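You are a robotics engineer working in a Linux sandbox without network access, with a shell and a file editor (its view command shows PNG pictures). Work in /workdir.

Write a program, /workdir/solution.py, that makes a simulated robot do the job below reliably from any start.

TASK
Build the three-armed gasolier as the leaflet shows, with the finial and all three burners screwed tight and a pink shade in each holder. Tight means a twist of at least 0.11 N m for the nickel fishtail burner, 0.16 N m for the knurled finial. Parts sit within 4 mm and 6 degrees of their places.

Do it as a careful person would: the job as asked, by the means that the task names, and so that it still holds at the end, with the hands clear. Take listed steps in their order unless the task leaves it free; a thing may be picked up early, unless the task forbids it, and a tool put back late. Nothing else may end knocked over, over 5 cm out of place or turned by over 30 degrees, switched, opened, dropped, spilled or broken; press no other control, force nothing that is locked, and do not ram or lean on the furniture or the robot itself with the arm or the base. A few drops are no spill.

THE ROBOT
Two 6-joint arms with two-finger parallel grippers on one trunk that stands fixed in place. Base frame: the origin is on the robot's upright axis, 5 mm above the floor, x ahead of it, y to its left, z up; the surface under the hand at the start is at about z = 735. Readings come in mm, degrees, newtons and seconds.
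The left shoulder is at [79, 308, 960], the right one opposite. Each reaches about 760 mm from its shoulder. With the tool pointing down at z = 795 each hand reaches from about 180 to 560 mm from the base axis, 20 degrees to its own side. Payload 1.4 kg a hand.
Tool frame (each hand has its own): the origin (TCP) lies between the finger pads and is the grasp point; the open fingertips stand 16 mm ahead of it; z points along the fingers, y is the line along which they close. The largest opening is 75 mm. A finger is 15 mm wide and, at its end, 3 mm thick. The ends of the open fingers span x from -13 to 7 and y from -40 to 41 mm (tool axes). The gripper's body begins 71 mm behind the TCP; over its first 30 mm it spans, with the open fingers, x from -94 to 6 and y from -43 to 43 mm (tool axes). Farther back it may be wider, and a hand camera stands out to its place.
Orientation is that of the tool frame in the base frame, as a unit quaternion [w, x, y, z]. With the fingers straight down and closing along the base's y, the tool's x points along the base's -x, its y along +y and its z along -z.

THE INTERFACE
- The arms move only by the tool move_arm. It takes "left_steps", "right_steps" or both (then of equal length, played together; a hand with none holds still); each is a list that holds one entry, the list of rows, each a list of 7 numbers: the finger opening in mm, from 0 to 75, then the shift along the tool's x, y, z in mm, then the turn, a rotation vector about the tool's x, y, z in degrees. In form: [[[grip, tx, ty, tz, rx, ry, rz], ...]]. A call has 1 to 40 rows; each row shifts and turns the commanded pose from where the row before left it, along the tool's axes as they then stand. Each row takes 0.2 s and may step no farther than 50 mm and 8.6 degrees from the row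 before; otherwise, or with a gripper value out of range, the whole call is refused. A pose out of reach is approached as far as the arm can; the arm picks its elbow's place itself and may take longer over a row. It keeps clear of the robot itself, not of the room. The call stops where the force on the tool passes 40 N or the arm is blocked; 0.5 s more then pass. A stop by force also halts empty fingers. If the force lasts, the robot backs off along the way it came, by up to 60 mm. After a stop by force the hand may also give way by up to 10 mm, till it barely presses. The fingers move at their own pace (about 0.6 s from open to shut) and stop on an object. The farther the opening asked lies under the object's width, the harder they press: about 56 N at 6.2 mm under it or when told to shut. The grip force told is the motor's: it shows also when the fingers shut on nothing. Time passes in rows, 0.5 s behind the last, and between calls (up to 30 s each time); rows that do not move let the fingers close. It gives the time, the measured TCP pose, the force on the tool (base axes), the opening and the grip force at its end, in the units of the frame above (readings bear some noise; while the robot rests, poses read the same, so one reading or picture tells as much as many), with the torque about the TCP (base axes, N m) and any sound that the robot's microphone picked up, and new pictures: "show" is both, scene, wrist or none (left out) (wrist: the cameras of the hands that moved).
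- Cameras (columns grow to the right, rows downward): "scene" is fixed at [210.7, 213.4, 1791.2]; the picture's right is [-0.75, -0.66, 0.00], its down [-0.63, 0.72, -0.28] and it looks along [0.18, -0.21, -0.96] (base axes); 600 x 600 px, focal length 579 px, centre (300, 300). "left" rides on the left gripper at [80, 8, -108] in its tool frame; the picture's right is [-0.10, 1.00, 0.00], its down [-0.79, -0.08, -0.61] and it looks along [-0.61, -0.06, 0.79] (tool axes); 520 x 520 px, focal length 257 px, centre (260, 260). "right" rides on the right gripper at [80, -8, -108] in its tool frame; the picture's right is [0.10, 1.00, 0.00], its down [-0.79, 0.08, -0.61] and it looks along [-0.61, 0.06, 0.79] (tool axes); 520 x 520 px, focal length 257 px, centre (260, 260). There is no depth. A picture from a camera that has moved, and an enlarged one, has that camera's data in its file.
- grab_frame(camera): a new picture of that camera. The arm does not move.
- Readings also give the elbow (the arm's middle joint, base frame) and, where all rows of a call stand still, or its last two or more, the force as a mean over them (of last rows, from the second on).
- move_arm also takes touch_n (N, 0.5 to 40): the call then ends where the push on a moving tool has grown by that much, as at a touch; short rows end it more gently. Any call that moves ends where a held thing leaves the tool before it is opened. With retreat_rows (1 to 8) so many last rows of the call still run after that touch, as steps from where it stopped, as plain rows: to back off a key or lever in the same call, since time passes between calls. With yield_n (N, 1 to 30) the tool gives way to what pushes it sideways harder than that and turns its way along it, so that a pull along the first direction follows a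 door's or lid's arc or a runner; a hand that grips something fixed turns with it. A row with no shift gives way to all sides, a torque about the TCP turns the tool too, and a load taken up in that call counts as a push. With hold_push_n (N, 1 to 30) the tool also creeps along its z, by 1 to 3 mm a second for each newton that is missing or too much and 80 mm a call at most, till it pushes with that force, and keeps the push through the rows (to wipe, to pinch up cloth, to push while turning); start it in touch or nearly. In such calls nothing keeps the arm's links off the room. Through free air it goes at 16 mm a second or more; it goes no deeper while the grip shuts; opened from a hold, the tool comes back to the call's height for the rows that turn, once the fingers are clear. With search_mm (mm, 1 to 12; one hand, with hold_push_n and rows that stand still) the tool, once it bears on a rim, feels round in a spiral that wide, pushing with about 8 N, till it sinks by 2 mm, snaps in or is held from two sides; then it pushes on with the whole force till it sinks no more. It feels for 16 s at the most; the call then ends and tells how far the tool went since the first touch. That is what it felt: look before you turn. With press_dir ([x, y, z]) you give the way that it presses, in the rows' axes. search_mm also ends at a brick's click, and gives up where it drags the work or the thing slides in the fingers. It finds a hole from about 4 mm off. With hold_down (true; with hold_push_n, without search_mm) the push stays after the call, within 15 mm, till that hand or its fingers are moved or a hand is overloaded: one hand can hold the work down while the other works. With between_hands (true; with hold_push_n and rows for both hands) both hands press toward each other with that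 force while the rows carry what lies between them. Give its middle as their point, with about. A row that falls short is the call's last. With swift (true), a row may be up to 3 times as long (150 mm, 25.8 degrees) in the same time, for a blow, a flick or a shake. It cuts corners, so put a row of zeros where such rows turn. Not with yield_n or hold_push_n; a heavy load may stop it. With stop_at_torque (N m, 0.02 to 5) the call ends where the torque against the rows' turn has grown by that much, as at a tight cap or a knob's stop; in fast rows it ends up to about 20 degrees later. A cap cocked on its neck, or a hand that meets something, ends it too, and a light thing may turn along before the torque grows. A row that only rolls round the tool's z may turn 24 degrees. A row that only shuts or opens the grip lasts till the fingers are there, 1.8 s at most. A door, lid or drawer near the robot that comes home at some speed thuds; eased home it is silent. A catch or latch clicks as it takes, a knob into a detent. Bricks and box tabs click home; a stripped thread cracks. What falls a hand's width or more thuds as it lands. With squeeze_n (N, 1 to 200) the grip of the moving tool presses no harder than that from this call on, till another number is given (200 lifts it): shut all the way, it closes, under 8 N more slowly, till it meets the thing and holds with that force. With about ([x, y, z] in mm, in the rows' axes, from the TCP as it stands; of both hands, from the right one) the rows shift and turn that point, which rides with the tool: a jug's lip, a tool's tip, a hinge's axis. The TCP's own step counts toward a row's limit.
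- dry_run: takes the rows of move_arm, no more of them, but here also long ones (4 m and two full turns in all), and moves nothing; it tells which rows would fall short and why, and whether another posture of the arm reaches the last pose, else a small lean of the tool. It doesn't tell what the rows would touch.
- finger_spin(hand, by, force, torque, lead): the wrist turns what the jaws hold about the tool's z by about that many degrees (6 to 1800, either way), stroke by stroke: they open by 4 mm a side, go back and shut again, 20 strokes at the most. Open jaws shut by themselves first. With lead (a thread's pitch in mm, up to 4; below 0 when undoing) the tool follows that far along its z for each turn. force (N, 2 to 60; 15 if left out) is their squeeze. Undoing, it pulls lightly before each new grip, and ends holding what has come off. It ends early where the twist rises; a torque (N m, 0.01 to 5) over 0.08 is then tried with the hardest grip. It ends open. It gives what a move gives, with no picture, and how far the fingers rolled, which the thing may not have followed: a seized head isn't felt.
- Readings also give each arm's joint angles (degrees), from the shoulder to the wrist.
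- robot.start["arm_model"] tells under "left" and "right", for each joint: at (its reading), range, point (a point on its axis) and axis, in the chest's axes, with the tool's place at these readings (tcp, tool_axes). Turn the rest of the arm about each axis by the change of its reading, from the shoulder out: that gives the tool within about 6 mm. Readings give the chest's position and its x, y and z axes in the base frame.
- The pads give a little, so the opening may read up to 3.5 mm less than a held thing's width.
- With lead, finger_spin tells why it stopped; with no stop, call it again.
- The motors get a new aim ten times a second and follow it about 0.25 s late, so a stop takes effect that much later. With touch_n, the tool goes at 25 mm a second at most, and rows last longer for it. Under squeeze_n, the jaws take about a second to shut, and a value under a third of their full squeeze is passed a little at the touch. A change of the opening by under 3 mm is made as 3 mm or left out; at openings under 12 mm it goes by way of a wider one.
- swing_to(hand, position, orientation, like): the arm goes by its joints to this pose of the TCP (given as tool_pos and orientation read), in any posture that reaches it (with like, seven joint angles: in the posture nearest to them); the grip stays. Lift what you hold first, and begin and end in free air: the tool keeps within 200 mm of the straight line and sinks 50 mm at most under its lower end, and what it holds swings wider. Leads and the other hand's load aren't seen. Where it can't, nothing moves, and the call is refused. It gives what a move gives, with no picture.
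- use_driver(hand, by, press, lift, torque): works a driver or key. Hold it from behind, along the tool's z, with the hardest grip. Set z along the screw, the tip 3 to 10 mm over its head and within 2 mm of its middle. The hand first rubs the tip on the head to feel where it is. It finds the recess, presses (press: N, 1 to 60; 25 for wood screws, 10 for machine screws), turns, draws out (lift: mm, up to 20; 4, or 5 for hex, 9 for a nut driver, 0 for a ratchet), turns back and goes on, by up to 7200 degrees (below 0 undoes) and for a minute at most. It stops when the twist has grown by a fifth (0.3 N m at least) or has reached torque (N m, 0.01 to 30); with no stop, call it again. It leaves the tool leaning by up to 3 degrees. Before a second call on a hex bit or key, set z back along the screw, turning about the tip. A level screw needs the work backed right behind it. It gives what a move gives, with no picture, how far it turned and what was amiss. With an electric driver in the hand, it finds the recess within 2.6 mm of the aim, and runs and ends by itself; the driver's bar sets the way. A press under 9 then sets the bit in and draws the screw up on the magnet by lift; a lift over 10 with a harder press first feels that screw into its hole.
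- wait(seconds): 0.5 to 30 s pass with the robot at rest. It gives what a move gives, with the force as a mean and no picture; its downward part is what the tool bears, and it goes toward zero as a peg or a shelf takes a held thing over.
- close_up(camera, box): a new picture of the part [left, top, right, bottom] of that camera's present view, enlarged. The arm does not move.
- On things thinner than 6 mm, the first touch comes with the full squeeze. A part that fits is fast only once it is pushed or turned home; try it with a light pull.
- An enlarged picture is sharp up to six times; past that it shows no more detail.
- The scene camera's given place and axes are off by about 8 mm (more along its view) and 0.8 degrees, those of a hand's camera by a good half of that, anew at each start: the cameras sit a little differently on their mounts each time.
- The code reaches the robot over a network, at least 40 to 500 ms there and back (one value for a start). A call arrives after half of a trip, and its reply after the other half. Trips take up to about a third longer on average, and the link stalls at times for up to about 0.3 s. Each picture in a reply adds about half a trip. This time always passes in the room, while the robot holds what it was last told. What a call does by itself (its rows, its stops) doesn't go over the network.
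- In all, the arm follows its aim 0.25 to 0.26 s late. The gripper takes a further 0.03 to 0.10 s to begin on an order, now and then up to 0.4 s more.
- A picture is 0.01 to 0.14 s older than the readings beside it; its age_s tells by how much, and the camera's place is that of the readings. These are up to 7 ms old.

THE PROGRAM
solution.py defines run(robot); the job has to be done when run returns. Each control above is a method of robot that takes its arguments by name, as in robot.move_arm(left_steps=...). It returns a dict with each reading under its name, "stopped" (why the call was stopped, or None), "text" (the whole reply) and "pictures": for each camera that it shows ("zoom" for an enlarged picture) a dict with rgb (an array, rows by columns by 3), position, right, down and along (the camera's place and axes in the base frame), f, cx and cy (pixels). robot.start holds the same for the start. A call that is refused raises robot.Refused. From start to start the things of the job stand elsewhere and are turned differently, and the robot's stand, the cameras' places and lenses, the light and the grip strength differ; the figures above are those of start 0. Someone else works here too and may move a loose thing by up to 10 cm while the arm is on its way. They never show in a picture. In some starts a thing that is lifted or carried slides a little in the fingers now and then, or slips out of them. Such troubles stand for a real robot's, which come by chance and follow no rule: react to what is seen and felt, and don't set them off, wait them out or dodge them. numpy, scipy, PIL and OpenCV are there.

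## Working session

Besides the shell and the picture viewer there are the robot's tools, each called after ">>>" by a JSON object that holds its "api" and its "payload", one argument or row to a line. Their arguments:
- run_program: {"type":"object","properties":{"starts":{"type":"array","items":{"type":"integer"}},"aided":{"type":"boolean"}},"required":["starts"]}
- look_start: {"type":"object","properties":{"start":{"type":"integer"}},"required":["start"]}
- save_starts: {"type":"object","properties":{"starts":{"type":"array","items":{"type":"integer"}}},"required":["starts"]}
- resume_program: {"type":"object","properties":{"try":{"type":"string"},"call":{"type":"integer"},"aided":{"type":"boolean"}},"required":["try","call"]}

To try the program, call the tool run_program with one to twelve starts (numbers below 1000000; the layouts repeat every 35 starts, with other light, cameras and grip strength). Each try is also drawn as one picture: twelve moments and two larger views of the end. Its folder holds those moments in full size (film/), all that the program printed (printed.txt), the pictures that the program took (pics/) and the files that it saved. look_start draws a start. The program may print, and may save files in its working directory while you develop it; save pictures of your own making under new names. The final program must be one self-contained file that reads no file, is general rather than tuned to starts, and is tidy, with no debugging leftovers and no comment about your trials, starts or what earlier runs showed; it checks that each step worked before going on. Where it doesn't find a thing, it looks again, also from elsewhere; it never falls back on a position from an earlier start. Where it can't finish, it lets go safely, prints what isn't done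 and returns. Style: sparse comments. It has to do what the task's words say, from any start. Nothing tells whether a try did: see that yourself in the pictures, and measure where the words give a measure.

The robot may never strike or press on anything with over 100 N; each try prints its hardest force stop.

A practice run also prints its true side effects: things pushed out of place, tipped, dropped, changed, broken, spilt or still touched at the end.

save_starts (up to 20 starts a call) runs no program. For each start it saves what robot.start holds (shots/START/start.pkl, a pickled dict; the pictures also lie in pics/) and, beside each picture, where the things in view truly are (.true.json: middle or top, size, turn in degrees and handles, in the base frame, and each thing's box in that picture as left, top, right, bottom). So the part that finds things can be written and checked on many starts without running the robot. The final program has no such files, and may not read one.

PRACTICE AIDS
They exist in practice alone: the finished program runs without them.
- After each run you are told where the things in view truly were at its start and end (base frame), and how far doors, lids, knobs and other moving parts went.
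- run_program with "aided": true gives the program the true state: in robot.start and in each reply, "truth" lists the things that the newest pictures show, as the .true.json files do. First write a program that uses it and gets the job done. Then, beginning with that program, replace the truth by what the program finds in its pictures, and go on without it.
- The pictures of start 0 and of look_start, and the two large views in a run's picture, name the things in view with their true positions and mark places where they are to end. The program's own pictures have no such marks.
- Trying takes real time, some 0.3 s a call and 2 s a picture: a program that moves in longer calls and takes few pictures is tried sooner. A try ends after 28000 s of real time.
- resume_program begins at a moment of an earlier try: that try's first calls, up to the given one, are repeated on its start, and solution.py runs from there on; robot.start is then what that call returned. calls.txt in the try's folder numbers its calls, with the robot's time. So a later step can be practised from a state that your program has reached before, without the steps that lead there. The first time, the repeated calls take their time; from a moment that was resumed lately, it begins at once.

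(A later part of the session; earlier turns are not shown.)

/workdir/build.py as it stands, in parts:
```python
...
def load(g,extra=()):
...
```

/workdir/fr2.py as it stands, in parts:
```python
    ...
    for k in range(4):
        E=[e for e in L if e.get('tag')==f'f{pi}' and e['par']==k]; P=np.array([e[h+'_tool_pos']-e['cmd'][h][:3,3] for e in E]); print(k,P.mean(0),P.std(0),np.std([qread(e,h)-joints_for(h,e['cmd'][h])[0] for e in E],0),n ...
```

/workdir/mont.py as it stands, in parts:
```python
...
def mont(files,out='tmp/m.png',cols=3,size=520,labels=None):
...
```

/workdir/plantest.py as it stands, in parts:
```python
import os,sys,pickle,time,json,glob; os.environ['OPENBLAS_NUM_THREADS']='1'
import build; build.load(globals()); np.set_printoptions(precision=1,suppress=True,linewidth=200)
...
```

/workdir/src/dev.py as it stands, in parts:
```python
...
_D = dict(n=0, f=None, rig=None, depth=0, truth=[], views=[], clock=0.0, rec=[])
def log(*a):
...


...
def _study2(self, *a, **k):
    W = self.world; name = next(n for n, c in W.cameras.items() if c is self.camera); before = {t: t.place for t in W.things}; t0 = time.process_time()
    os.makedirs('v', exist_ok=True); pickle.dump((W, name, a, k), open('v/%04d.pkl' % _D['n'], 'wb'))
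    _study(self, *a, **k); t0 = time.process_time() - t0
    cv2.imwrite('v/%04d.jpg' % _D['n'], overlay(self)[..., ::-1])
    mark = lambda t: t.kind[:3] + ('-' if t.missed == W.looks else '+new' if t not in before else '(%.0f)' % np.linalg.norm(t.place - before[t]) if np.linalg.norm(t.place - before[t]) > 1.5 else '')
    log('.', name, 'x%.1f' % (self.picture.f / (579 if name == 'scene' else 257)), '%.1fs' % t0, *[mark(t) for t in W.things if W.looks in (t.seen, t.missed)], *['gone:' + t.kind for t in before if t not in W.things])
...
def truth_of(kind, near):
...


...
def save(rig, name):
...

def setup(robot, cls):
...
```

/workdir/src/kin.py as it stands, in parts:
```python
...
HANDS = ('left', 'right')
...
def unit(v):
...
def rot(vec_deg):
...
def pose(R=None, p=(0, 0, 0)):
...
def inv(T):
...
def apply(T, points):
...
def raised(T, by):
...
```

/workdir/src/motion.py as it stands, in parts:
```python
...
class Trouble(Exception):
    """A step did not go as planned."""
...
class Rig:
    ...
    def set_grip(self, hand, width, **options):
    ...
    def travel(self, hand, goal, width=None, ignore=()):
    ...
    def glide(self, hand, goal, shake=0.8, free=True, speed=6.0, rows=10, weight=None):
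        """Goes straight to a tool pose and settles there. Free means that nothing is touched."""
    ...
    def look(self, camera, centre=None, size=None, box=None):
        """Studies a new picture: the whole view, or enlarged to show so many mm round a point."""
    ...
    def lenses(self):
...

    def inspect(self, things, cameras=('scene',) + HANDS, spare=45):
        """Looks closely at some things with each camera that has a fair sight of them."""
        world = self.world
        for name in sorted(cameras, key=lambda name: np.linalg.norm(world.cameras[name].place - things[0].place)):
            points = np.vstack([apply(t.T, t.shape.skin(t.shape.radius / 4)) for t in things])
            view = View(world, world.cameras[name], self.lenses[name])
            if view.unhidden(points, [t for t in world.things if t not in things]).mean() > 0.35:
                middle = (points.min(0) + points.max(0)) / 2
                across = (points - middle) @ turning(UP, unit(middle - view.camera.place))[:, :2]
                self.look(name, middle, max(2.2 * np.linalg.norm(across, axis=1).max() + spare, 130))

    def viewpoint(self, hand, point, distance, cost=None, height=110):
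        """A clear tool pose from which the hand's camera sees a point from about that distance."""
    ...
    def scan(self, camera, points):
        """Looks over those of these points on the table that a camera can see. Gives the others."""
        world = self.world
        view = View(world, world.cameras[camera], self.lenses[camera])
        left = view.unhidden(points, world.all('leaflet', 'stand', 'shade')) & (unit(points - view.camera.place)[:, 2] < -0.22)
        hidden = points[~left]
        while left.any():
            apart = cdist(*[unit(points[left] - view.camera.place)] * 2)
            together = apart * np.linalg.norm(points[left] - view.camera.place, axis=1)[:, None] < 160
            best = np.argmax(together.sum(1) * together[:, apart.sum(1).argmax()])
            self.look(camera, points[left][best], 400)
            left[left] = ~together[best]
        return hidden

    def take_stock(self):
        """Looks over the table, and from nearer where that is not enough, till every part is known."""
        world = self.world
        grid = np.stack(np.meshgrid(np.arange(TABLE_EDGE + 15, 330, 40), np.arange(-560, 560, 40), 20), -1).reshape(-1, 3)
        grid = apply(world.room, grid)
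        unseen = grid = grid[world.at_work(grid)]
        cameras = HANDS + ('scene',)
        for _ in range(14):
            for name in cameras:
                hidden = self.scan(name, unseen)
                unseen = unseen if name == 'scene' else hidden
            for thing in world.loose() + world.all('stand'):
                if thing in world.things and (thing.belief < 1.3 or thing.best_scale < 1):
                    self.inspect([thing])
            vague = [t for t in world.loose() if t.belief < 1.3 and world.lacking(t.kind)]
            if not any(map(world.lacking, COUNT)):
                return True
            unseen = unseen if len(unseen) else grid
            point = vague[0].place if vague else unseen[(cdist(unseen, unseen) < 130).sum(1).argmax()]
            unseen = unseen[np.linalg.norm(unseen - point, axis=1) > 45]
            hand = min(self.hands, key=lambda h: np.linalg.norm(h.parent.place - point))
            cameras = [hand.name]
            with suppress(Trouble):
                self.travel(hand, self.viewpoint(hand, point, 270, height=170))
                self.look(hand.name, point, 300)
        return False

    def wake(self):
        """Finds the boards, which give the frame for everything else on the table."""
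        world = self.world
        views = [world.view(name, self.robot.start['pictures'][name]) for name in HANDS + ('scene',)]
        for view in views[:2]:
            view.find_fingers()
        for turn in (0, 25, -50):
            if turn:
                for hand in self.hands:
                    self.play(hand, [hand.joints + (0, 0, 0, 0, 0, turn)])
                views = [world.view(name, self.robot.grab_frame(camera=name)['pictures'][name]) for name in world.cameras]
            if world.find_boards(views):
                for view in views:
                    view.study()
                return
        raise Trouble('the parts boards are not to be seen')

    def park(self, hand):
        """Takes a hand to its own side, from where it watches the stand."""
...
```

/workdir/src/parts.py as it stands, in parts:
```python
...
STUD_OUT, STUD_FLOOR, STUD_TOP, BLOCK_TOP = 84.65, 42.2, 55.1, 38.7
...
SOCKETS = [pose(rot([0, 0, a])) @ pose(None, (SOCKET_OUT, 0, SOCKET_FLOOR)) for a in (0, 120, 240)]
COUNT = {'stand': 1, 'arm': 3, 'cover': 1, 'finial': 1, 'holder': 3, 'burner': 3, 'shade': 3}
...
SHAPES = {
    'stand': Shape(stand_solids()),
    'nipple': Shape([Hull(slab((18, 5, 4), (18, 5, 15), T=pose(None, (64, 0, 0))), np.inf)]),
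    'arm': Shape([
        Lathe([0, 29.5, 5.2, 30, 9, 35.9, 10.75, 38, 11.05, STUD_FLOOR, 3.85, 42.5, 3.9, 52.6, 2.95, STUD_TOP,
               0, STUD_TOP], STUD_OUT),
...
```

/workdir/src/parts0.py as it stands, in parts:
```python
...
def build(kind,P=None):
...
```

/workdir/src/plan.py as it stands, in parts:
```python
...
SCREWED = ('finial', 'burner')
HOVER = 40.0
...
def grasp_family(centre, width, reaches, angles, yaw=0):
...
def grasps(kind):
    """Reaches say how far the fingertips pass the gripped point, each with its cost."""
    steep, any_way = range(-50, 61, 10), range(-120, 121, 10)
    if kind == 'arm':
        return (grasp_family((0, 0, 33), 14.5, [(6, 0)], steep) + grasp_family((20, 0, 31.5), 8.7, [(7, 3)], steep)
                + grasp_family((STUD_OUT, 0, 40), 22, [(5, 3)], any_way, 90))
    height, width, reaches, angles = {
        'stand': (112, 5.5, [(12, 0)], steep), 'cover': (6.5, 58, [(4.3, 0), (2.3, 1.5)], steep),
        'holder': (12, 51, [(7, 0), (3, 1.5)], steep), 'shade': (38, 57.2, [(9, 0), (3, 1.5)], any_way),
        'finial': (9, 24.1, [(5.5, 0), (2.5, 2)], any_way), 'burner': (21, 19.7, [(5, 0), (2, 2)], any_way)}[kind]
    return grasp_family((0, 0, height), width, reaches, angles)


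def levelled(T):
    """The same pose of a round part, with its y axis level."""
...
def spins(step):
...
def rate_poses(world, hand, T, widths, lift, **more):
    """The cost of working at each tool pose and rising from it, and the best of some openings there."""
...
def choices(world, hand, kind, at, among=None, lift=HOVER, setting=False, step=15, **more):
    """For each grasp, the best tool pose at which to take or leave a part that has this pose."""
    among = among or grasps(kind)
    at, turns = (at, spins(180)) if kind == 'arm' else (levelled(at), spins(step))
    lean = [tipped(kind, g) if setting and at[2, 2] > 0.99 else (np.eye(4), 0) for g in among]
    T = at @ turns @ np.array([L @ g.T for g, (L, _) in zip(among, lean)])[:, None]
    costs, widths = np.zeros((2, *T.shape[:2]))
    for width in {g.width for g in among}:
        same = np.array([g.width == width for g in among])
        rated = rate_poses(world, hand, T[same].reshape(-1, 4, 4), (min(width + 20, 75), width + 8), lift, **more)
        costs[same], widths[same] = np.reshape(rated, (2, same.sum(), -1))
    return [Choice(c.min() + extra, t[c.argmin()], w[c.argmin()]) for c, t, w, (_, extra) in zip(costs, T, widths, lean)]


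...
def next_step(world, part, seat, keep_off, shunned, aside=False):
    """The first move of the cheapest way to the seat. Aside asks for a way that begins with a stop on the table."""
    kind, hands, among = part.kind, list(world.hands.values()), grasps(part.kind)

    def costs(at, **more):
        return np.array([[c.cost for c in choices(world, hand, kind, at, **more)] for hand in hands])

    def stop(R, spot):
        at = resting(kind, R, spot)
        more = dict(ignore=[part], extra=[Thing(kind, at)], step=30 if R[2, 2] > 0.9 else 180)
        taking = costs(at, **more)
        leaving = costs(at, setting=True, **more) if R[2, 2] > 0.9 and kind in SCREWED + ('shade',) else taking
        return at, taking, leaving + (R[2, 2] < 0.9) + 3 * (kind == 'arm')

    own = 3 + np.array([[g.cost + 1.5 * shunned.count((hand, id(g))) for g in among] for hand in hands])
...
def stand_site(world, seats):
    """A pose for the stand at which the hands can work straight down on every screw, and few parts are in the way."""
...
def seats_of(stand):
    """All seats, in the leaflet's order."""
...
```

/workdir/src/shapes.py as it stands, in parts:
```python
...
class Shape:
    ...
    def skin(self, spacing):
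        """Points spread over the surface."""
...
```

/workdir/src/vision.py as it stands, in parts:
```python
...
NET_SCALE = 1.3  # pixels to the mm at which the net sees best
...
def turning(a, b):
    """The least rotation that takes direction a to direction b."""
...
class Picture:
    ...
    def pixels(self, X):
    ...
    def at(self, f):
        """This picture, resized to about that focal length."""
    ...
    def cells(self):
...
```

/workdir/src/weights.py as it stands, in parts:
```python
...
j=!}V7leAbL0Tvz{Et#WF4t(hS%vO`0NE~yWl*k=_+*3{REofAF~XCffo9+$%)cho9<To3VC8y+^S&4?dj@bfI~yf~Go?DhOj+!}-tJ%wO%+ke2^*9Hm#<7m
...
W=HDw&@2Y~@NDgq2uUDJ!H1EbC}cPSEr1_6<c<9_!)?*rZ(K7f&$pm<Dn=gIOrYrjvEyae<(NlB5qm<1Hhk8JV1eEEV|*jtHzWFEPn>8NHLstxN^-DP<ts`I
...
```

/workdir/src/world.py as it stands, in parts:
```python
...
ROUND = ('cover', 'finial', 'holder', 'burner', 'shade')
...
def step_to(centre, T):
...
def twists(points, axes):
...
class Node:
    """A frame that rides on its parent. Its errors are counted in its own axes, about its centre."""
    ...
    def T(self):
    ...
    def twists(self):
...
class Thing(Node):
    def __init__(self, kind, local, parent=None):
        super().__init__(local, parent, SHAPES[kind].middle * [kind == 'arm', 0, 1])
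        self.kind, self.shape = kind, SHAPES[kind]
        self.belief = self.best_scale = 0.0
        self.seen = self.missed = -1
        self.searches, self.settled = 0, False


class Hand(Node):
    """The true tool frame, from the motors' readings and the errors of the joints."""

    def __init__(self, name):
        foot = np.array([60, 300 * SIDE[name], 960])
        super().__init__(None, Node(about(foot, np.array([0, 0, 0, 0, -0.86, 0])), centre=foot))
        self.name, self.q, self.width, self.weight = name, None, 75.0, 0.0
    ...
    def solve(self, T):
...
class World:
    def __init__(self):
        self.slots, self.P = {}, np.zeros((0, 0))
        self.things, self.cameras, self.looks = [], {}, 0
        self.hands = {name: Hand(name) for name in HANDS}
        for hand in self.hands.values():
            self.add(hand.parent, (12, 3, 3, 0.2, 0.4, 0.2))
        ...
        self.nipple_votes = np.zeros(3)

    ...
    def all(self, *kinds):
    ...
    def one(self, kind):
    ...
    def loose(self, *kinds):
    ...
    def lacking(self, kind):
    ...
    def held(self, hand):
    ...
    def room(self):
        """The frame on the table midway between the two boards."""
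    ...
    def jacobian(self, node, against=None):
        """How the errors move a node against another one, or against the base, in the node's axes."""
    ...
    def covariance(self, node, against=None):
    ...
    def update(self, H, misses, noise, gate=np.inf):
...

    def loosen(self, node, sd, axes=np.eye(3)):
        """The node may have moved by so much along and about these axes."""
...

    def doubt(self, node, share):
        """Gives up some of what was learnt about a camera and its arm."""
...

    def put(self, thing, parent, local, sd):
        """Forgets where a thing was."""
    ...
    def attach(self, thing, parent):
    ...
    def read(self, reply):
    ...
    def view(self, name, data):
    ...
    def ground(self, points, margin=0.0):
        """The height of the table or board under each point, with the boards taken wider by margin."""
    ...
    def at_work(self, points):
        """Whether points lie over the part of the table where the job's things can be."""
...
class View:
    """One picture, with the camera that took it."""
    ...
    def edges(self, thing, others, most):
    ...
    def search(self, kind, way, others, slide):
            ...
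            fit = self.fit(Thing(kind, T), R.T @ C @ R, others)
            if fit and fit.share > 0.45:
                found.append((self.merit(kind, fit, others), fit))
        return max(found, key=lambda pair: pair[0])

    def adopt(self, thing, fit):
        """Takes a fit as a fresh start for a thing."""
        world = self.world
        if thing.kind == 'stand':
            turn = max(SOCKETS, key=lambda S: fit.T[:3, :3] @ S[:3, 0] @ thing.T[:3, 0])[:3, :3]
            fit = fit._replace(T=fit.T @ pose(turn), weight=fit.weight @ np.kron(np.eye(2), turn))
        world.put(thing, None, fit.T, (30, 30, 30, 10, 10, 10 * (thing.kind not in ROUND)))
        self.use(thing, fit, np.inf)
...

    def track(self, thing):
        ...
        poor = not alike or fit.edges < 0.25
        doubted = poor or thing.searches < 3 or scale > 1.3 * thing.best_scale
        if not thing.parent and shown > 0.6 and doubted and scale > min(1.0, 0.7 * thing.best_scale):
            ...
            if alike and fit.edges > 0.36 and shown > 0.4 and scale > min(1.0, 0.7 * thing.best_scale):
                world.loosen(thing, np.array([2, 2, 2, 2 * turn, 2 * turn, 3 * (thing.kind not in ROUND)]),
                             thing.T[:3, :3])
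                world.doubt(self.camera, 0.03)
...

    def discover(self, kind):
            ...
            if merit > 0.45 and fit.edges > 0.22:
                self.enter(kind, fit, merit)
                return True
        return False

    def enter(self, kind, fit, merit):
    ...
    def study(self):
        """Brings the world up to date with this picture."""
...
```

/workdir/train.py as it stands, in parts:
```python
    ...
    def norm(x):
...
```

```bash
cd /workdir && cat runs/014_start1/log.txt | cut -c1-200; tail -32 runs/014_start0/log.txt | cut -c1-200
```

```text
   0     0  wake
   0     0    . left x1.0 2.7s sta+new arm+new arm+new arm+new cov+new hol+new bur+new bur+new sha+new sha+new
   0     0    . right x1.0 1.8s sta(3) arm(6) arm(3) arm(3) cov(4) hol(3) bur(3) bur(4) sha(6) sha(2) hol+new hol+new sha+new
   0     0    . scene x1.0 2.5s sta(5) arm(12) arm(6) arm(11) cov(10) hol(3) bur bur(3) sha(4) sha(4) hol(6) hol(5) sha(3) fin+new
   0     0  take_stock
   1     0    . left x2.0 1.1s hol(2) bur bur(2) sha(3) sha(3) bur+new
   2     0    . left x2.7 0.8s bur(2) sha sha
   3     0    . left x1.9 2.1s sta arm bur bur(2) sha(2) bur
   4     0    . left x2.7 1.3s sta bur
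   5     0    . left x1.8 1.3s sta arm arm arm cov(3) bur sha
   6     0    . left x2.5 1.1s sta arm arm cov
   7     0    . right x2.1 0.7s sta bur bur hol(2) hol
   8     0    . right x1.5 0.7s hol bur sha hol hol sha(5)
   9     0    . right x2.0 0.7s bur sha hol hol sha
  10     0    . right x2.5 0.5s sha hol sha
  11     0    . scene x3.3 2.1s sta arm bur bur sha sha hol hol sha(6) bur
  12     0    . scene x2.0 0.8s sta arm arm cov bur sha
  13     0    . scene x2.7 0.2s sta arm cov
  14     0    . scene x2.0 0.7s sta arm arm arm cov fin(2)
  15     0    . scene x1.6 0.9s sta arm arm arm cov bur bur sha hol hol sha(2) fin bur
  16     0    . left x6.1 0.1s cov
  17     0    . scene x5.8 0.1s cov
  18     0    . right x6.1 0.2s bur hol
  19     0    . scene x5.8 0.7s bur sha hol hol sha(3)
  19     0    -> True
  19     0      stand [470.5 168.8 806.7] tilt 0 b 2.0 s 1.7 (array([-6.5, -0.2,  1.7]), 0)
  19     0      arm [630.4 502.1 764.1] tilt 3 b 2.0 s 1.1 (array([3.4, 2.1, 0.1]), 3)
  19     0      arm [370.1 262.4 764.5] tilt 4 b 2.0 s 1.7 (array([3.1, 0.4, 0.5]), 3)
  19     0      arm [236.  365.7 770.4] tilt 4 b 2.0 s 1.4 (array([2. , 0.7, 1.4]), 4)
  19     0      cover [487.3 392.3 754.7] tilt 0 b 2.0 s 0.9 (array([ 2.3,  1.3, -0.3]), 0)
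  19     0      holder [ 281.7 -228.1  754.9] tilt 25 b 2.0 s 1.3 (array([ 3.7, -0.1,  0.9]), 25)
  19     0      burner [ 407.7 -113.2  767.3] tilt 1 b 2.0 s 2.7 (array([ 3.7, -0.2,  1.3]), 0)
  19     0      burner [340.5 105.4 748.6] tilt 89 b 2.0 s 1.5 (array([2.5, 0.4, 0.6]), 90)
  19     0      shade [ 471.1 -284.8  772.9] tilt 0 b 2.0 s 1.5 (array([ 4.1, -0.8,  0.9]), 0)
  19     0      shade [272.2 137.9 773.5] tilt 0 b 2.0 s 1.6 (array([ 2.2, -0.1,  1.5]), 0)
  19     0      holder [ 645.7 -121.3  746.5] tilt 0 b 2.0 s 1.4 (array([ 4.7, -0.3,  0.5]), 0)
  19     0      holder [ 473.  -112.3  755.8] tilt 0 b 2.0 s 1.6 (array([ 3. , -0.3,  0.8]), 0)
  19     0      shade [ 579.6 -302.9  767.9] tilt 89 b 2.0 s 1.9 (array([2.6, 1.1, 0.9]), 89)
  19     0      finial [403.  573.4 758.7] tilt 90 b 1.7 s 1.4 (array([ 3. ,  0.4, -1.3]), 90)
  19     0      burner [576.7 -14.  748.7] tilt 88 b 2.0 s 1.3 (array([2.7, 1. , 0.7]), 90)
  19     0  park left
  19     0    travel left [250.4 439.9 980. ]/41 75
  20    30  [250.8 439.1 979.9] [-62.3  10.6 105.1  80.3  53.   -2.4]
  21    30  . left x1.0 0.4s sta arm arm arm cov hol fin(3)
  21    30  park right
  21    30    travel right [ 370.8 -228.7  980.5]/57 75
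  22    33  [ 369.9 -226.2  979.9] [-10.2  -6.6 125.6  29.7  41.4   3.8]
  23    33  . right x1.0 0.6s sta arm- cov bur sha hol hol sha(2) bur
  24    33  . left x3.2 0.6s sta arm hol bur
  25    33  . right x3.4 0.2s sta arm cov
  26    33  . scene x4.5 0.3s sta arm hol bur
  26    33  cpu 27.043704575
  53    74    . scene x6.0 0.5s cov arm arm+new
  53    74    travel left [492.6 330.  906.6]/16
  55    82    . left x1.3 0.7s arm hol sha cov fin arm arm
  56    82    . left x2.3 0.4s arm arm
  56    82    -> True
  56    82      stand [494.1  29.2 803.3] tilt 0 b 2.0 s 1.7 (array([-11.9,   1.2,   1.3]), 0)
  56    82      arm [399.9  94.5 761.4] tilt 4 b 2.0 s 1.3 (array([-2.1,  0.5,  0.4]), 3)
  56    82      burner [289.6 118.  745.4] tilt 89 b 2.0 s 1.5 (array([-2.4,  1. ,  0.4]), 90)
  56    82      holder [ 274.6 -169.4  753.8] tilt 2 b 2.0 s 1.4 (array([-2.4,  0.6,  1.8]), 0)
  56    82      holder [ 298.7 -443.5  743.6] tilt 0 b 2.0 s 1.4 (array([-1.3,  0.5,  0.6]), 0)
  56    82      holder [ 431.6 -151.1  752.4] tilt 0 b 2.0 s 1.3 (array([-1.4, -0.1,  0.4]), 0)
  56    82      burner [ 389.4 -251.5  765. ] tilt 20 b 2.0 s 1.7 (array([ 1.4, -0.5,  2. ]), 0)
  56    82      burner [471.  -53.7 745.3] tilt 88 b 2.0 s 1.5 (array([-2. ,  0.3,  0.3]), 90)
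  56    82      shade [354.  -33.  770.1] tilt 0 b 2.0 s 1.5 (array([-2. ,  0. ,  1.1]), 0)
  56    82      shade [ 520.4 -142.3  778.8] tilt 1 b 2.0 s 1.5 (array([-1.6, -0.3, -0.2]), 0)
  56    82      shade [ 619.3 -268.2  763.6] tilt 89 b 2.0 s 1.6 (array([-0.7,  0.8, -0.4]), 89)
  56    82      cover [538.  228.6 751.6] tilt 0 b 2.0 s 1.5 (array([-2. ,  1.6, -0.4]), 0)
  56    82      finial [588.  120.9 747.5] tilt 90 b 2.0 s 1.5 (array([-1. ,  0.9,  0.5]), 90)
  56    82      arm [484.9 318.7 770.4] tilt 3 b 2.0 s 2.6 (array([-2.1,  0.7,  0.4]), 3)
  56    82      arm [414.8 323.3 770.3] tilt 3 b 1.8 s 2.7 (array([-2.2,  1.3,  0.3]), 3)
  56    82  park left
  56    82    travel left [395.8 349.9 964.2]/38 75
  57    88  [393.5 348.9 958.2] [-24.8  24.3  87.7  70.7  52.9  -8.2]
  58    88  . left x1.0 0.6s sta arm hol bur sha sha sha cov arm arm
  58    88  park right
  58    88    travel right [ 443.9 -323.1  942. ]/43 75
  59    92  [ 441.8 -319.8  932.4] [-20.8  30.7  85.   61.8  45.5 -10.9]
  60    92  . right x1.0 0.6s sta arm hol bur bur sha sha cov arm arm
  61    92  . right x3.1 0.8s sta bur cov fin arm sha+new
  62    92  . left x3.3 0.4s sta arm hol bur sha sha fin
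  63    92  . scene x4.9 0.9s sta arm bur
  63    92  cpu 36.346285882
```

```bash
cd /workdir && head -62 runs/014_start0/log.txt | grep -E "arm[-+]|gone|travel" | cut -c1-150; cat > v.sh <<'EOF'
# v.sh RUN cols size n...
r=$1; c=$2; s=$3; shift 3; python mont.py $c $s $(for n in "$@"; do printf "runs/$r/v/%04d.jpg " $n; done)
EOF
sh v.sh 014_start0 4 340 0 53 55 56 61 62 63 58
```

```text
   0     0    . left x1.0 1.7s sta+new arm+new bur+new
  16     0    travel left [620.9 117.8 911.3]/55
  20    32    travel right [ 667.1 -125.3  940.8]/46
  22    39    travel left [633.5 221.5 942.1]/34
  27    42    travel right [ 645.7 -287.3  907.7]/29
  30    47    travel left [611.   61.2 906.1]/30
  33    50    travel left [719.8 288.5 912.1]/52
  35    56    travel right [ 677.9 -148.6  916.3]/58
  37    58    travel left [666.5  91.6 933.6]/55
  40    62    travel left [601.5 126.2 907.9]/43
  43    66    travel left [630.5 273.5 919.6]/52
  46    70    travel left [481.7 437.1 907.3]/18
  50    74    . left x1.0 0.5s cov arm+new
  53    74    . scene x6.0 0.5s cov arm arm+new
  53    74    travel left [492.6 330.  906.6]/16
```

View /workdir/tmp/m.png

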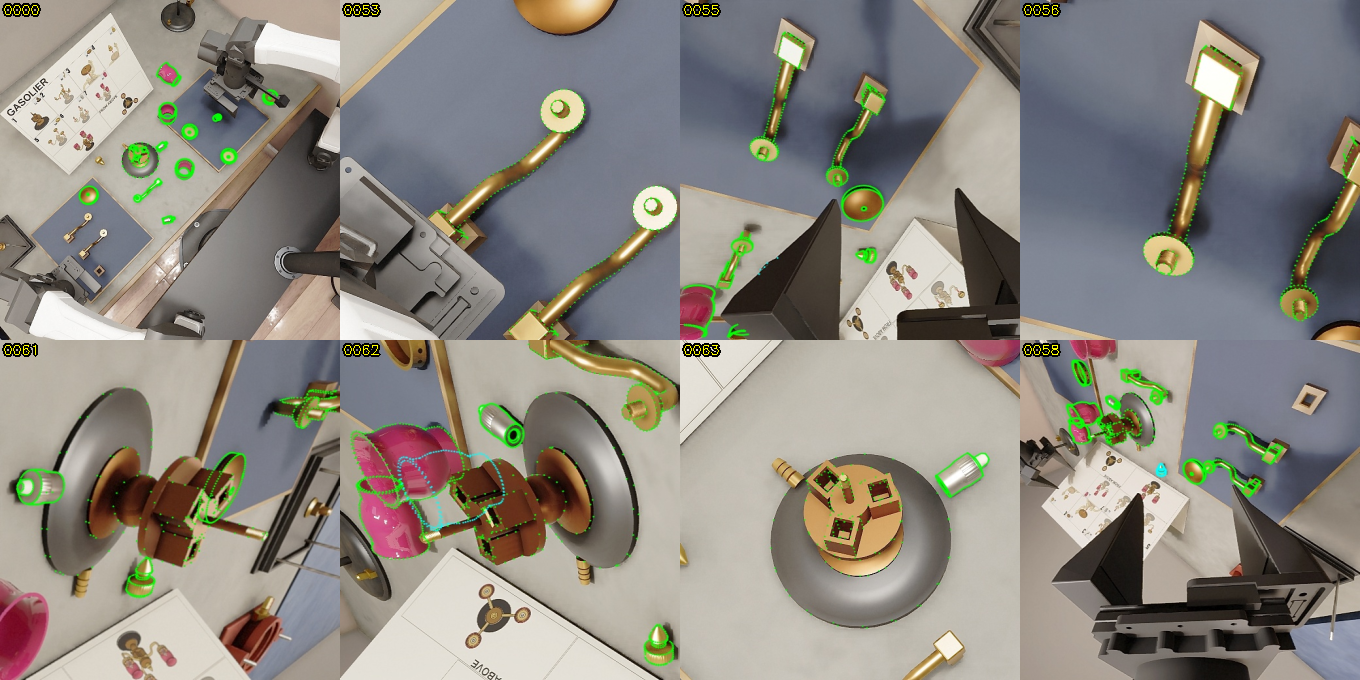

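```bash
cd /workdir && ls runs/014_start0/pics | head -12; head -5 runs/014_start0/calls.txt; head -24 runs/014_start0/log.txt | cut -c1-150; cat runs/014_start0/pics/003*m.json | head -30; python - <<'EOF'
import pickletools
print([a[1] for a in pickletools.genops(open('/workdir/runs/014_start0/v/0003.pkl','rb').read())][:8])
EOF
```

```text
000_left.json
000_left.png
000_right.json
000_right.png
000_scene.json
000_scene.png
001_zoom.json
001_zoom.png
003_zoom.json
003_zoom.png
004_zoom.json
004_zoom.png
1 7.0 s close_up
2 8.0 s close_up
3 8.9 s close_up
4 9.8 s close_up
5 12.6 s close_up
   0     0  wake
   0     0    . left x1.0 1.7s sta+new arm+new bur+new
   0     0    . right x1.0 2.4s sta(8) arm(8) bur(7) hol+new hol+new hol+new bur+new bur+new sha+new sha+new sha+new
   0     0    . scene x1.0 2.3s sta arm bur(2) hol(3) hol(3) hol(4) bur bur sha(2) sha(2) sha(3) cov+new
   0     0  take_stock
   1     0    . left x1.6 0.5s
   2     0    . left x2.2 0.4s
   3     0    . left x2.2 0.4s sta arm
   4     0    . left x1.9 2.3s sta arm bur bur(2)
   5     0    . left x2.8 1.4s sta bur(2)
   6     0    . right x2.4 0.6s sta arm(2) hol bur sha(2)
   7     0    . right x1.5 1.8s sta arm hol hol bur bur sha sha sha(4)
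   8     0    . right x1.6 0.6s hol hol hol bur sha sha
   9     0    . right x2.3 0.1s
  10     0    . right x2.2 1.0s hol bur sha sha(3)
  11     0    . scene x3.0 0.1s hol
  12     0    . scene x2.8 0.6s cov(3) fin+new
  13     0    . scene x2.8 1.0s sta arm bur bur cov fin
  14     0    . scene x2.8 0.7s sta arm bur hol hol(3) bur bur sha sha
  15     0    . scene x2.9 1.2s sta arm hol bur sha sha sha fin
  16     0    . scene x3.1 0.5s sha
  16     0    travel left [620.9 117.8 911.3]/55
  18    32    . left x1.4 0.4s sta bur(2) sha(2) sha(4) fin(2)
  19    32    . left x1.4 0.4s sta arm bur sha sha fin
{"position": [215.6, 420.1, 1078.1], "right": [0.0941, 0.9955, 0.0033], "down": [0.788, -0.0765, 0.611], "along": [0.6085, -0.0549, -0.7916], "f": 559.5, "cx": 156.7, "cy": 208.9, "age_s": 0.048}[4, 13280, None, '<run_path>', None, 'World', None, None]
```

```bash
cd /workdir && df -h . | tail -1; du -sh runs; ls runs/014_start0/pics/*.png | wc -l; python - <<'EOF'
p='/workdir/src/dev.py'; s=open(p).read()
s=s.replace("pickle.dump((W, name, a, k), open(","pickle.dump((W, name, a, k, cv2.imencode('.jpg', self.picture.rgb, [cv2.IMWRITE_JPEG_QUALITY, 97, cv2.IMWRITE_JPEG_SAMPLING_FACTOR, 0x111111])[1], self.picture.f, self.picture.centre, _D['truth']), open(")
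open(p,'w').write(s)
EOF
cat > dbg.py <<'EOF'
import os,sys,pickle,time,json,glob; os.environ['OPENBLAS_NUM_THREADS']='1'
sys.path.insert(0,'/workdir')
import build; build.load(globals()); np.set_printoptions(precision=2,suppress=True,linewidth=200); cv2.setNumThreads(0)
from mont import mont
def _ShapeOf(k): return SHAPES[k]
class U(pickle.Unpickler):
    def find_class(s,m,n): return globals()[n] if m.startswith('<') else super().find_class(m,n)
def unp(f): return U(open(f,'rb')).load()
def getview(run,n):
    d=unp(f'/workdir/runs/{run}/v/{n:04d}.pkl'); W,name=d[:2]
    if len(d)>4: P=Picture(cv2.imdecode(d[4],1),d[5],d[6])
    else:
        f=glob.glob(f'/workdir/runs/{run}/pics/{n:03d}_*.png')[0]; j=json.load(open(f[:-3]+'json')); P=Picture(cv2.imread(f)[...,::-1].copy(),j['f'],(j['cx']-.5,j['cy']-.5))
    v=View(W,W.cameras[name],P); v.args=d[2:4]; v.truth=d[7] if len(d)>7 else None; return v
def draw(view):
    im=(255*(view.picture.rgb/255)**.7).astype('u1'); W=view.world
    for t in W.things:
        e=view.edges(t,[o for o in W.things if o is not t],500)
        for u in view.picture.pixels(apply(inv(view.camera.T)@t.T,e[:,:3])): cv2.circle(im,tuple(np.round(u*16).astype(int)),10,(0,255,0) if t.seen==W.looks else (255,0,0) if t.missed==W.looks else (0,255,255),-1,cv2.LINE_AA,4)
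    return im
COL=np.array([(0,0,0),(150,80,0),(255,255,0),(0,255,0),(255,128,0),(0,255,255),(0,0,255),(255,0,255),(60,60,120),(200,200,200)],'f4')
def masks(view,depth):
    L=view.picture.at(NET_SCALE*depth); return cv2.resize((L.cells[:10].transpose(1,2,0)@COL).astype('u1'),view.picture.rgb.shape[:2])
def spy(cls,*names):
    for n in names:
        def g(*a,_f=getattr(cls,n),_n=n,**k):
            r=_f(*a,**k); b=lambda x:getattr(x,'kind',None) or ('e%.2f s%.2f %s %.0f'%(x.edges,x.share,x.T[:3,3].round(1),np.degrees(np.arccos(min(1,x.T[2,2])))) if isinstance(x,Fit) else tuple(map(b,x)) if isinstance(x,tuple) else x)
            print('  ',_n,b(a[1]),'->',b(r)); return r
        setattr(cls,n,g)
EOF
python - <<'EOF'
from dbg import *
v=getview('014_start0',1); spy(View,'search','fit'); v.study(); print(v.world.room[:3,3], v.world.level)
mont([draw(v),masks(v,350)],cols=2,size=450)
EOF
```

```text
/dev/vda        252G  3.8G   78G   5% /
2.1G	runs
52
   fit rack -> e0.58 s1.00 [436.8 317.2 734.2] 0
   fit leaflet -> None
   fit board -> None
   fit arm -> e0.52 s0.44 [481.7 365.9 746.2] 4
   search arm -> (0.0, None)
   search arm -> (0.0, None)
[422.23  31.58 734.44] 734.4573624439616
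```

View /workdir/tmp/m.png

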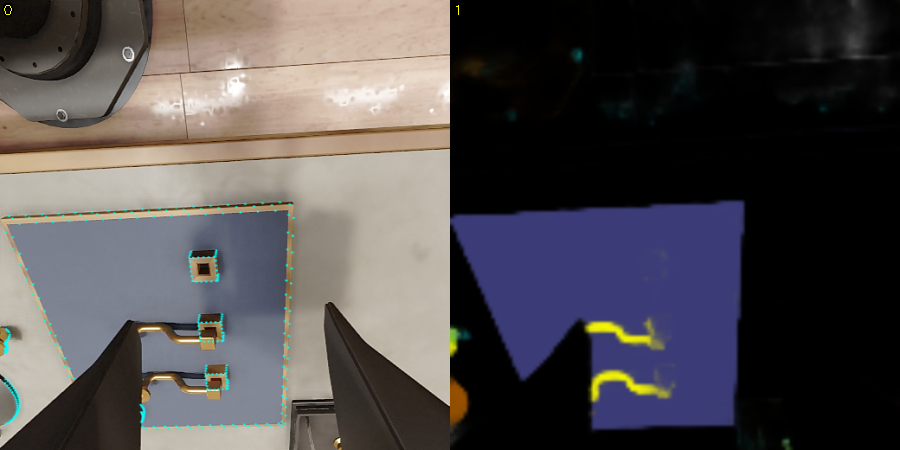

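```bash
cd /workdir && python - <<'EOF'
p='/workdir/src/world.py'; s=open(p).read()
s=s.replace("self.things, self.cameras, self.looks = [], {}, 0","self.things, self.cameras, self.hints, self.looks = [], {}, [], 0")
s=s.replace('''                self.enter(kind, fit, merit)
                return True
''','''                self.enter(kind, fit, merit)
                return True
            world.hints.append((kind, points[own].mean(0)))
''')
s=s.replace("if fit and fit.share > 0.45:\n                found","if fit and fit.share > (0.3 if fit.edges > 0.45 else 0.45):\n                found")
a=s.index("    def loosen("); b=s.index("    def doubt(")
s=s[:a]+'''    def loosen(self, node, sd, frame=None):
        """The node may have moved by so much along and about its own axes, or those of another frame."""
        J = np.eye(6) if frame is None else np.linalg.solve(node.twists(), Node(frame).twists())
        self.P[np.ix_(self.slots[node], self.slots[node])] += J @ np.diag(np.square(sd)) @ J.T

    def pin(self, thing, T, sd):
        """The thing is known to have about this pose on its parent."""
        J = np.linalg.solve(Node(thing.T).twists(), thing.twists()) @ self.jacobian(thing, thing.parent)
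        self.update(J, step_to(np.zeros(3), inv(thing.T) @ thing.nearest(T)), np.diag(np.square(sd)))

'''+s[b:]
s=s.replace('''                world.loosen(thing, np.array([2, 2, 2, 2 * turn, 2 * turn, 3 * (thing.kind not in ROUND)]),
                             thing.T[:3, :3])''','''                world.loosen(thing, (2, 2, 2, 2 * turn, 2 * turn, 3 * (thing.kind not in ROUND)))''')
s=s.replace('''        self.searches, self.settled = 0, False
''','''        self.searches, self.settled = 0, False

    def nearest(self, T):
        """Of the poses in which this thing looks the same as at T, the one nearest to its present pose."""
        if self.kind in ROUND:
            return pose(turning(self.T[:3, 2], T[:3, 2]) @ self.T[:3, :3], T[:3, 3])
        turns = SOCKETS if self.kind == 'stand' else SOCKETS[:1]
        return max((T @ pose(S[:3, :3]) for S in turns), key=lambda A: A[:3, 0] @ self.T[:3, 0])
''')
a=s.index("        world = self.world\n        if thing.kind == 'stand':\n            turn = max"); b=s.index("        world.put(thing, None, fit.T")
s=s[:a]+'''        world, T = self.world, thing.nearest(fit.T)
        fit = fit._replace(T=T, weight=fit.weight @ np.kron(np.eye(2), fit.T[:3, :3].T @ T[:3, :3]))
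'''+s[b:]
s=s.replace('''        doubted = poor or''','''        if thing.parent and shown > 0.4 and (poor or fit.edges < 0.4) and scale > 0.6:
            wide = np.diag([4, 4, 4, min(3 * turn, 9), min(3 * turn, 9), 3 * (thing.kind not in ROUND)]) ** 2
            rival = self.fit(thing, C + wide, others)
            if rival and rival.edges > max(0.4, fit.edges + 0.1 if fit else 0):
                fit, alike = rival, True
        doubted = poor or''')
open(p,'w').write(s)

p='/workdir/src/motion.py'; s=open(p).read()
a=s.index("        unseen = grid = grid["); b=s.index("    def wake(")
s=s[:a]+'''        grid, world.hints, visited = grid[world.at_work(grid)], [], [np.zeros(3)]
        self.scan('scene', grid)
        unseen = self.scan('right', self.scan('left', grid))
        for _ in range(16):
            for thing in world.loose() + world.all('stand'):
                if thing in world.things and thing.belief < 1.3:
                    self.inspect([thing])
            if not any(map(world.lacking, COUNT)):
                return
            unseen = unseen if len(unseen) else grid
            leads = [t.place for t in world.loose() if t.belief < 1.3 and world.lacking(t.kind)]
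            leads += [point for kind, point in world.hints if world.lacking(kind)]
            leads = np.array([point for point in leads if cdist([point], visited).min() > 40])
            places = leads if len(leads) else unseen
            visited.append(places[(cdist(places, places) < 110).sum(1).argmax()])
            unseen = unseen[np.linalg.norm(unseen - visited[-1], axis=1) > 45]
            hand = min(self.hands, key=lambda h: np.linalg.norm(h.parent.place - visited[-1]))
            with suppress(Trouble):
                self.travel(hand, self.viewpoint(hand, visited[-1], 270, height=170))
                self.look(hand.name, visited[-1], 300)
                unseen = self.scan(hand.name, unseen)

'''+s[b:]
s=s.replace("& (unit(points - view.camera.place)[:, 2] < -0.22)","& (unit(points - view.camera.place)[:, 2] < (-0.2 if camera == 'scene' else -0.45))")
open(p,'w').write(s)

p='/workdir/src/plan.py'; s=open(p).read()
s=s.replace('''    kind, hands, among = part.kind, list(world.hands.values()), grasps(part.kind)

    def costs(at, **more):
        return np.array([[c.cost for c in choices(world, hand, kind, at, **more)] for hand in hands])
''','''    kind, hands, among = part.kind, list(world.hands.values()), grasps(part.kind)

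    def costs(at, **more):
        return np.array([[c.cost for c in choices(world, hand, kind, at, **more)] for hand in hands])
''')
open(p,'w').write(s)
EOF
cat > src/skills.py <<'EOF'


# ---- Handling the parts.

SQUEEZE = {'stand': 200, 'arm': 200, 'cover': 40, 'finial': 40, 'holder': 30, 'burner': 40, 'shade': 20}
STAND_WEIGHT = 11.0


def miss(part, T):
    """How far a part is from a pose: across, above, and in degrees."""
    step = step_to(np.zeros(3), inv(part.nearest(T)) @ part.T)
    return np.hypot(*step[:2]), step[2], np.linalg.norm(step[3:])


class Fitter(Rig):
    def tool_for(self, part, T):
        return part.nearest(T) @ inv(part.local)

    def check_on(self, hand, thing, *more):
        """Looks whether a thing is still where it was, and at what lies round it."""
        before, was = self.world.looks, thing.T
        self.look(hand.name, thing.place, 330)
        self.inspect([thing, *more])
        if thing.seen <= before or thing not in self.world.things:
            raise Trouble('the %s is not where it was' % thing.kind)
        across, above, turned = miss(thing, was)
        return np.hypot(across, above) < 15 and turned < 12

    def reach_for(self, hand, part, grasp):
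        """Brings the open fingers to either side of a part."""
        world = self.world
        choice = choices(world, hand, part.kind, part.T, [grasp])[0]
        if np.isinf(choice.cost):
            raise Trouble('no room to grip the %s' % part.kind)
        local = inv(part.T) @ choice.T
        self.park(world.other(hand))
        self.travel(hand, raised(choice.T, HOVER), choice.width)
        if not self.check_on(hand, part):
            raise Trouble('the %s has moved' % part.kind)
        self.glide(hand, raised(part.T @ local, 0.7 * HOVER), rows=6)
        for shake in (0.6, 0.55, 0.55):
            self.glide(hand, part.T @ local, shake, speed=4, rows=6)
            self.inspect([part], [hand.name])
            if np.linalg.norm((part.T @ local - hand.T)[:3, 3]) < 1.2:
                break
        return choice

    def take(self, hand, part, grasp):
        world, choice = self.world, self.reach_for(hand, part, grasp)
        self.set_grip(hand, 0, squeeze_n=SQUEEZE[part.kind])
        if not -4.5 < hand.width - grasp.width < 3:
            self.set_grip(hand, choice.width)
            self.glide(hand, raised(hand.T, HOVER), 0.5, rows=1)
            raise Trouble('the %s was not gripped' % part.kind)
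        world.attach(part, hand)
        centre = apply(part.local, grasp.centre)
        part.local = pose(None, (0, -centre[1], 0)) @ part.local
        part.grasp = grasp
        world.loosen(part, (0.7, 0.5, 0.7, 2, 2, 2), hand.T @ pose(None, centre))

    def pick(self, hand, part, grasp):
        self.take(hand, part, grasp)
        self.glide(hand, raised(hand.T, HOVER), 0.5, speed=4, rows=1)
        self.feel(hand, part)
        self.inspect([part])

    def feel(self, hand, part):
        """Makes sure that a part is still held, and allows for its sliding."""
        if hand.width < 0.4 * part.grasp.width:
            raise Trouble('the %s has slipped out' % part.kind)
        self.world.loosen(part, (0.3, 0.05, 0.3, 0.2, 0.8, 0.2), hand.T @ pose(None, (0, 0, 9)))

    def carry(self, hand, part, goal, lift, **more):
        """Takes a held part to above a pose; gives the tool's pose and opening for leaving it there."""
        grasp = part.grasp._replace(T=inv(part.local))
        if part.kind in ROUND:
            y = grasp.T[:3, 1]
            grasp = grasp._replace(T=pose(rot([0, 0, np.degrees(np.arctan2(y[0], y[1]))])) @ grasp.T)
        choice = choices(self.world, hand, part.kind, goal, [grasp], ignore=[part], lift=lift - 10, **more)[0]
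        if np.isinf(choice.cost):
            raise Trouble('no room to leave the %s' % part.kind)
        self.travel(hand, raised(choice.T, lift))
        self.feel(hand, part)
        return choice

    def let_go(self, hand, part, width, parent=None):
        self.world.attach(part, parent)
        self.world.loosen(part, (1, 1, 1.5, 2, 2, 2))
        self.set_grip(hand, width)
        self.glide(hand, raised(hand.T, HOVER), 0.5, speed=4, rows=1)

    def set_down(self, hand, part, goal):
        world = self.world
        choice = self.carry(hand, part, goal, HOVER, setting=True)
        self.look(hand.name, goal[:3, 3], 330)
        self.inspect([part])
        corners = apply(choice.T @ part.local, part.shape.corners)
        T = raised(choice.T, world.ground(goal[None, :3, 3])[0] - corners[:, 2].min())
        self.glide(hand, raised(T, 10), rows=6)
        self.glide(hand, raised(T, -1.5), 0.5, False, 2, 5)
        self.set_grip(hand, hand.width + 6)
        self.let_go(hand, part, choice.width)
        world.put(part, None, part.nearest(goal), (4, 4, 2, 4, 4, 4))
        part.searches = 0
        self.check_on(hand, part)

    def insert(self, hand, part, seat):
        """Lines a held part up over its seat and lowers it on. Gives the opening with which to leave it."""
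        world, base = self.world, seat.parent
        over = lambda height: seat.T @ pose(None, (0, 0, seat.depth + height))
        for _ in range(3):
            choice = self.carry(hand, part, seat.T, seat.depth + 28)
            if self.check_on(hand, base, part):
                break
        for attempt in range(6):
            for _ in range(4):
                self.glide(hand, self.tool_for(part, over(7)))
                self.feel(hand, part)
                self.inspect([part, base], around=over(0)[:3, 3])
                across, _, turned = miss(part, seat.T)
                log('miss', miss(part, over(0)), np.sqrt(np.diag(world.covariance(part, base))))
                if across < 0.7 and turned < 2:
                    break
            self.glide(hand, self.tool_for(part, over(-6)), 0.55, False, 1.5, 5)
            log('miss', miss(part, over(0)), self.reply[hand.name + '_wrist_force'])
            if miss(part, over(0))[1] < -3 or part.kind in SCREWED:
                break
        else:
            raise Trouble('the %s does not go on' % part.kind)
        if part.kind not in SCREWED:
            self.glide(hand, self.tool_for(part, over(-seat.depth - 3)), 0.55, False, 2.5, 5)
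            log('miss', miss(part, seat.T), self.reply[hand.name + '_wrist_force'])
        return choice.width

    def move_stand(self, site):
        world, stand = self.world, self.world.one('stand')
        among = grasps('stand')
        T = np.array([stand.T @ turn @ g.T for g in among for turn in spins(15)])
        shift, options = site @ inv(stand.T), []
        for hand in self.hands:
            costs = (rate_poses(world, hand, T, [30], HOVER)[0]
                     + rate_poses(world, hand, shift @ T, [30], HOVER, ignore=[stand])[0])
            options.append((costs.min(), hand.name, inv(stand.T) @ T[costs.argmin()]))
        cost, name, local = min(options, key=lambda option: option[0])
        hand = world.hands[name]
        self.take(hand, stand, among[0]._replace(T=local))
        start = stand.T
        self.glide(hand, self.tool_for(stand, raised(start, 4)), 0.6, False, 1, 8, STAND_WEIGHT)
        log('stand', miss(stand, start), self.reply[name + '_wrist_force'], truth_of('stand', stand.place))
        self.inspect([stand])
        log('stand', miss(stand, start))
        self.glide(hand, self.tool_for(stand, raised(site, 4)), 0.6, False, 5, 4)
        log('stand', miss(stand, site), self.reply[name + '_wrist_force'], truth_of('stand', stand.place))
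        self.glide(hand, self.tool_for(stand, raised(site, -1)), 0.6, False, 1, 8, 0.0)
        log('stand', miss(stand, site), self.reply[name + '_wrist_force'], truth_of('stand', stand.place))
        self.let_go(hand, stand, 30)
        self.check_on(hand, stand)
EOF
cat > src/task.py <<'EOF'


# ---- The job.

class Job(Fitter):
    def keep_off(self):
        shift = self.site @ inv(self.world.one('stand').T)
        return [Thing(seat.kind, shift @ seat.T) for seat in self.seats] + [Thing('stand', self.site)]

    def prepare(self):
        world, stand = self.world, self.world.one('stand')
        self.site, gain = stand_site(world, self.seats)
        way = np.linspace(stand.place, self.site[:3, 3], 20)[:, :2]
        for part in world.loose():
            corners = apply(part.T, part.shape.skin(10))[:, :2]
            if cdist(corners, way[-1:]).min() < (80 if part.kind == 'arm' else 125) or gain > 0 and cdist(corners, way).min() < 75:
                self.move_part(part, next(s for s in self.seats if s.kind == part.kind), aside=True)
        if gain > 0:
            self.move_stand(self.site)
        self.site = stand.T

    def move_part(self, part, seat, aside=False):
        step = next_step(self.world, part, seat, self.keep_off(), self.shunned, aside)
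        self.pick(step.hand, part, step.grasp)
        if not step.last:
            return self.set_down(step.hand, part, step.goal)
        width = self.insert(step.hand, part, seat)
        if part.kind in SCREWED:
            return self.screw(step.hand, part, seat)
        self.let_go(step.hand, part, width, seat.parent)
        self.inspect([part, seat.parent], around=part.place)
        log('SEATED', miss(part, seat.T), truth_of(part.kind, part.place))
        seat.part, seat.done = part, True
        for other in self.seats:
            other.parent = part if other.parent is seat else other.parent
EOF
python - <<'EOF'
p='/workdir/src/motion.py'; s=open(p).read()
s=s.replace("def inspect(self, things, cameras=('scene',) + HANDS, spare=45):","def inspect(self, things, cameras=('scene',) + HANDS, around=None):")
s=s.replace('''            view = View(world, world.cameras[name], self.lenses[name])
            if view''','''            points = points if around is None else points[np.linalg.norm(points - around, axis=1) < 95]
            view = View(world, world.cameras[name], self.lenses[name])
            if view''').replace(".max() + spare, 130)",".max() + 30, 130)")
open(p,'w').write(s)
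p='/workdir/src/plan.py'; s=open(p).read()
s=s.replace("at, turns = (at, spins(180)) if kind == 'arm' else (levelled(at), spins(step))\n","at, turns = (levelled(at), spins(step)) if kind in ROUND else (at, spins(360))\n")
s=s.replace('''        return (grasp_family((0, 0, 33), 14.5, [(6, 0)], steep) + grasp_family((20, 0, 31.5), 8.7, [(7, 3)], steep)
                + grasp_family((STUD_OUT, 0, 40), 22, [(5, 3)], any_way, 90))''','''        return [g for yaw in (0, 180) for g in grasp_family((0, 0, 33), 14.5, [(6, 0)], steep, yaw)
                + grasp_family((20, 0, 31.5), 8.7, [(7, 3)], steep, yaw)
                + grasp_family((STUD_OUT, 0, 40), 22, [(5, 3)], any_way, yaw + 90)]''')
open(p,'w').write(s)
EOF
cat > src/e8.py <<'EOF'
class Halt(Exception): pass
def screw(self,hand,part,seat):
    self.cur=(hand,part,seat); save(self,'screw.pkl'); raise Halt
Job.screw=screw
def run(robot):
    robot=setup(robot,Job); g=Job(robot); W=g.world
    try:
        g.wake(); g.take_stock(); g.seats=seats_of(W.one('stand')); g.shunned=[]; save(g,'s0.pkl')
        for _ in range(4):
            try: g.prepare(); break
            except Trouble:
                if any(W.held(h) for h in g.hands): raise
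        for i,s in enumerate(g.seats):
            for _ in range(5):
                if s.done: break
                try: g.move_part(min(W.loose(s.kind),key=lambda p:np.linalg.norm(p.place-s.place)),s)
                except Trouble:
                    if any(W.held(h) for h in g.hands): raise
            save(g,'s%d.pkl'%(i+1))
    except Exception: log(traceback.format_exc()); print('EXC')
    log('cpu',time.process_time())
EOF
python build.py dev e8 && python -c "import solution"
```

```text
(no output)
```

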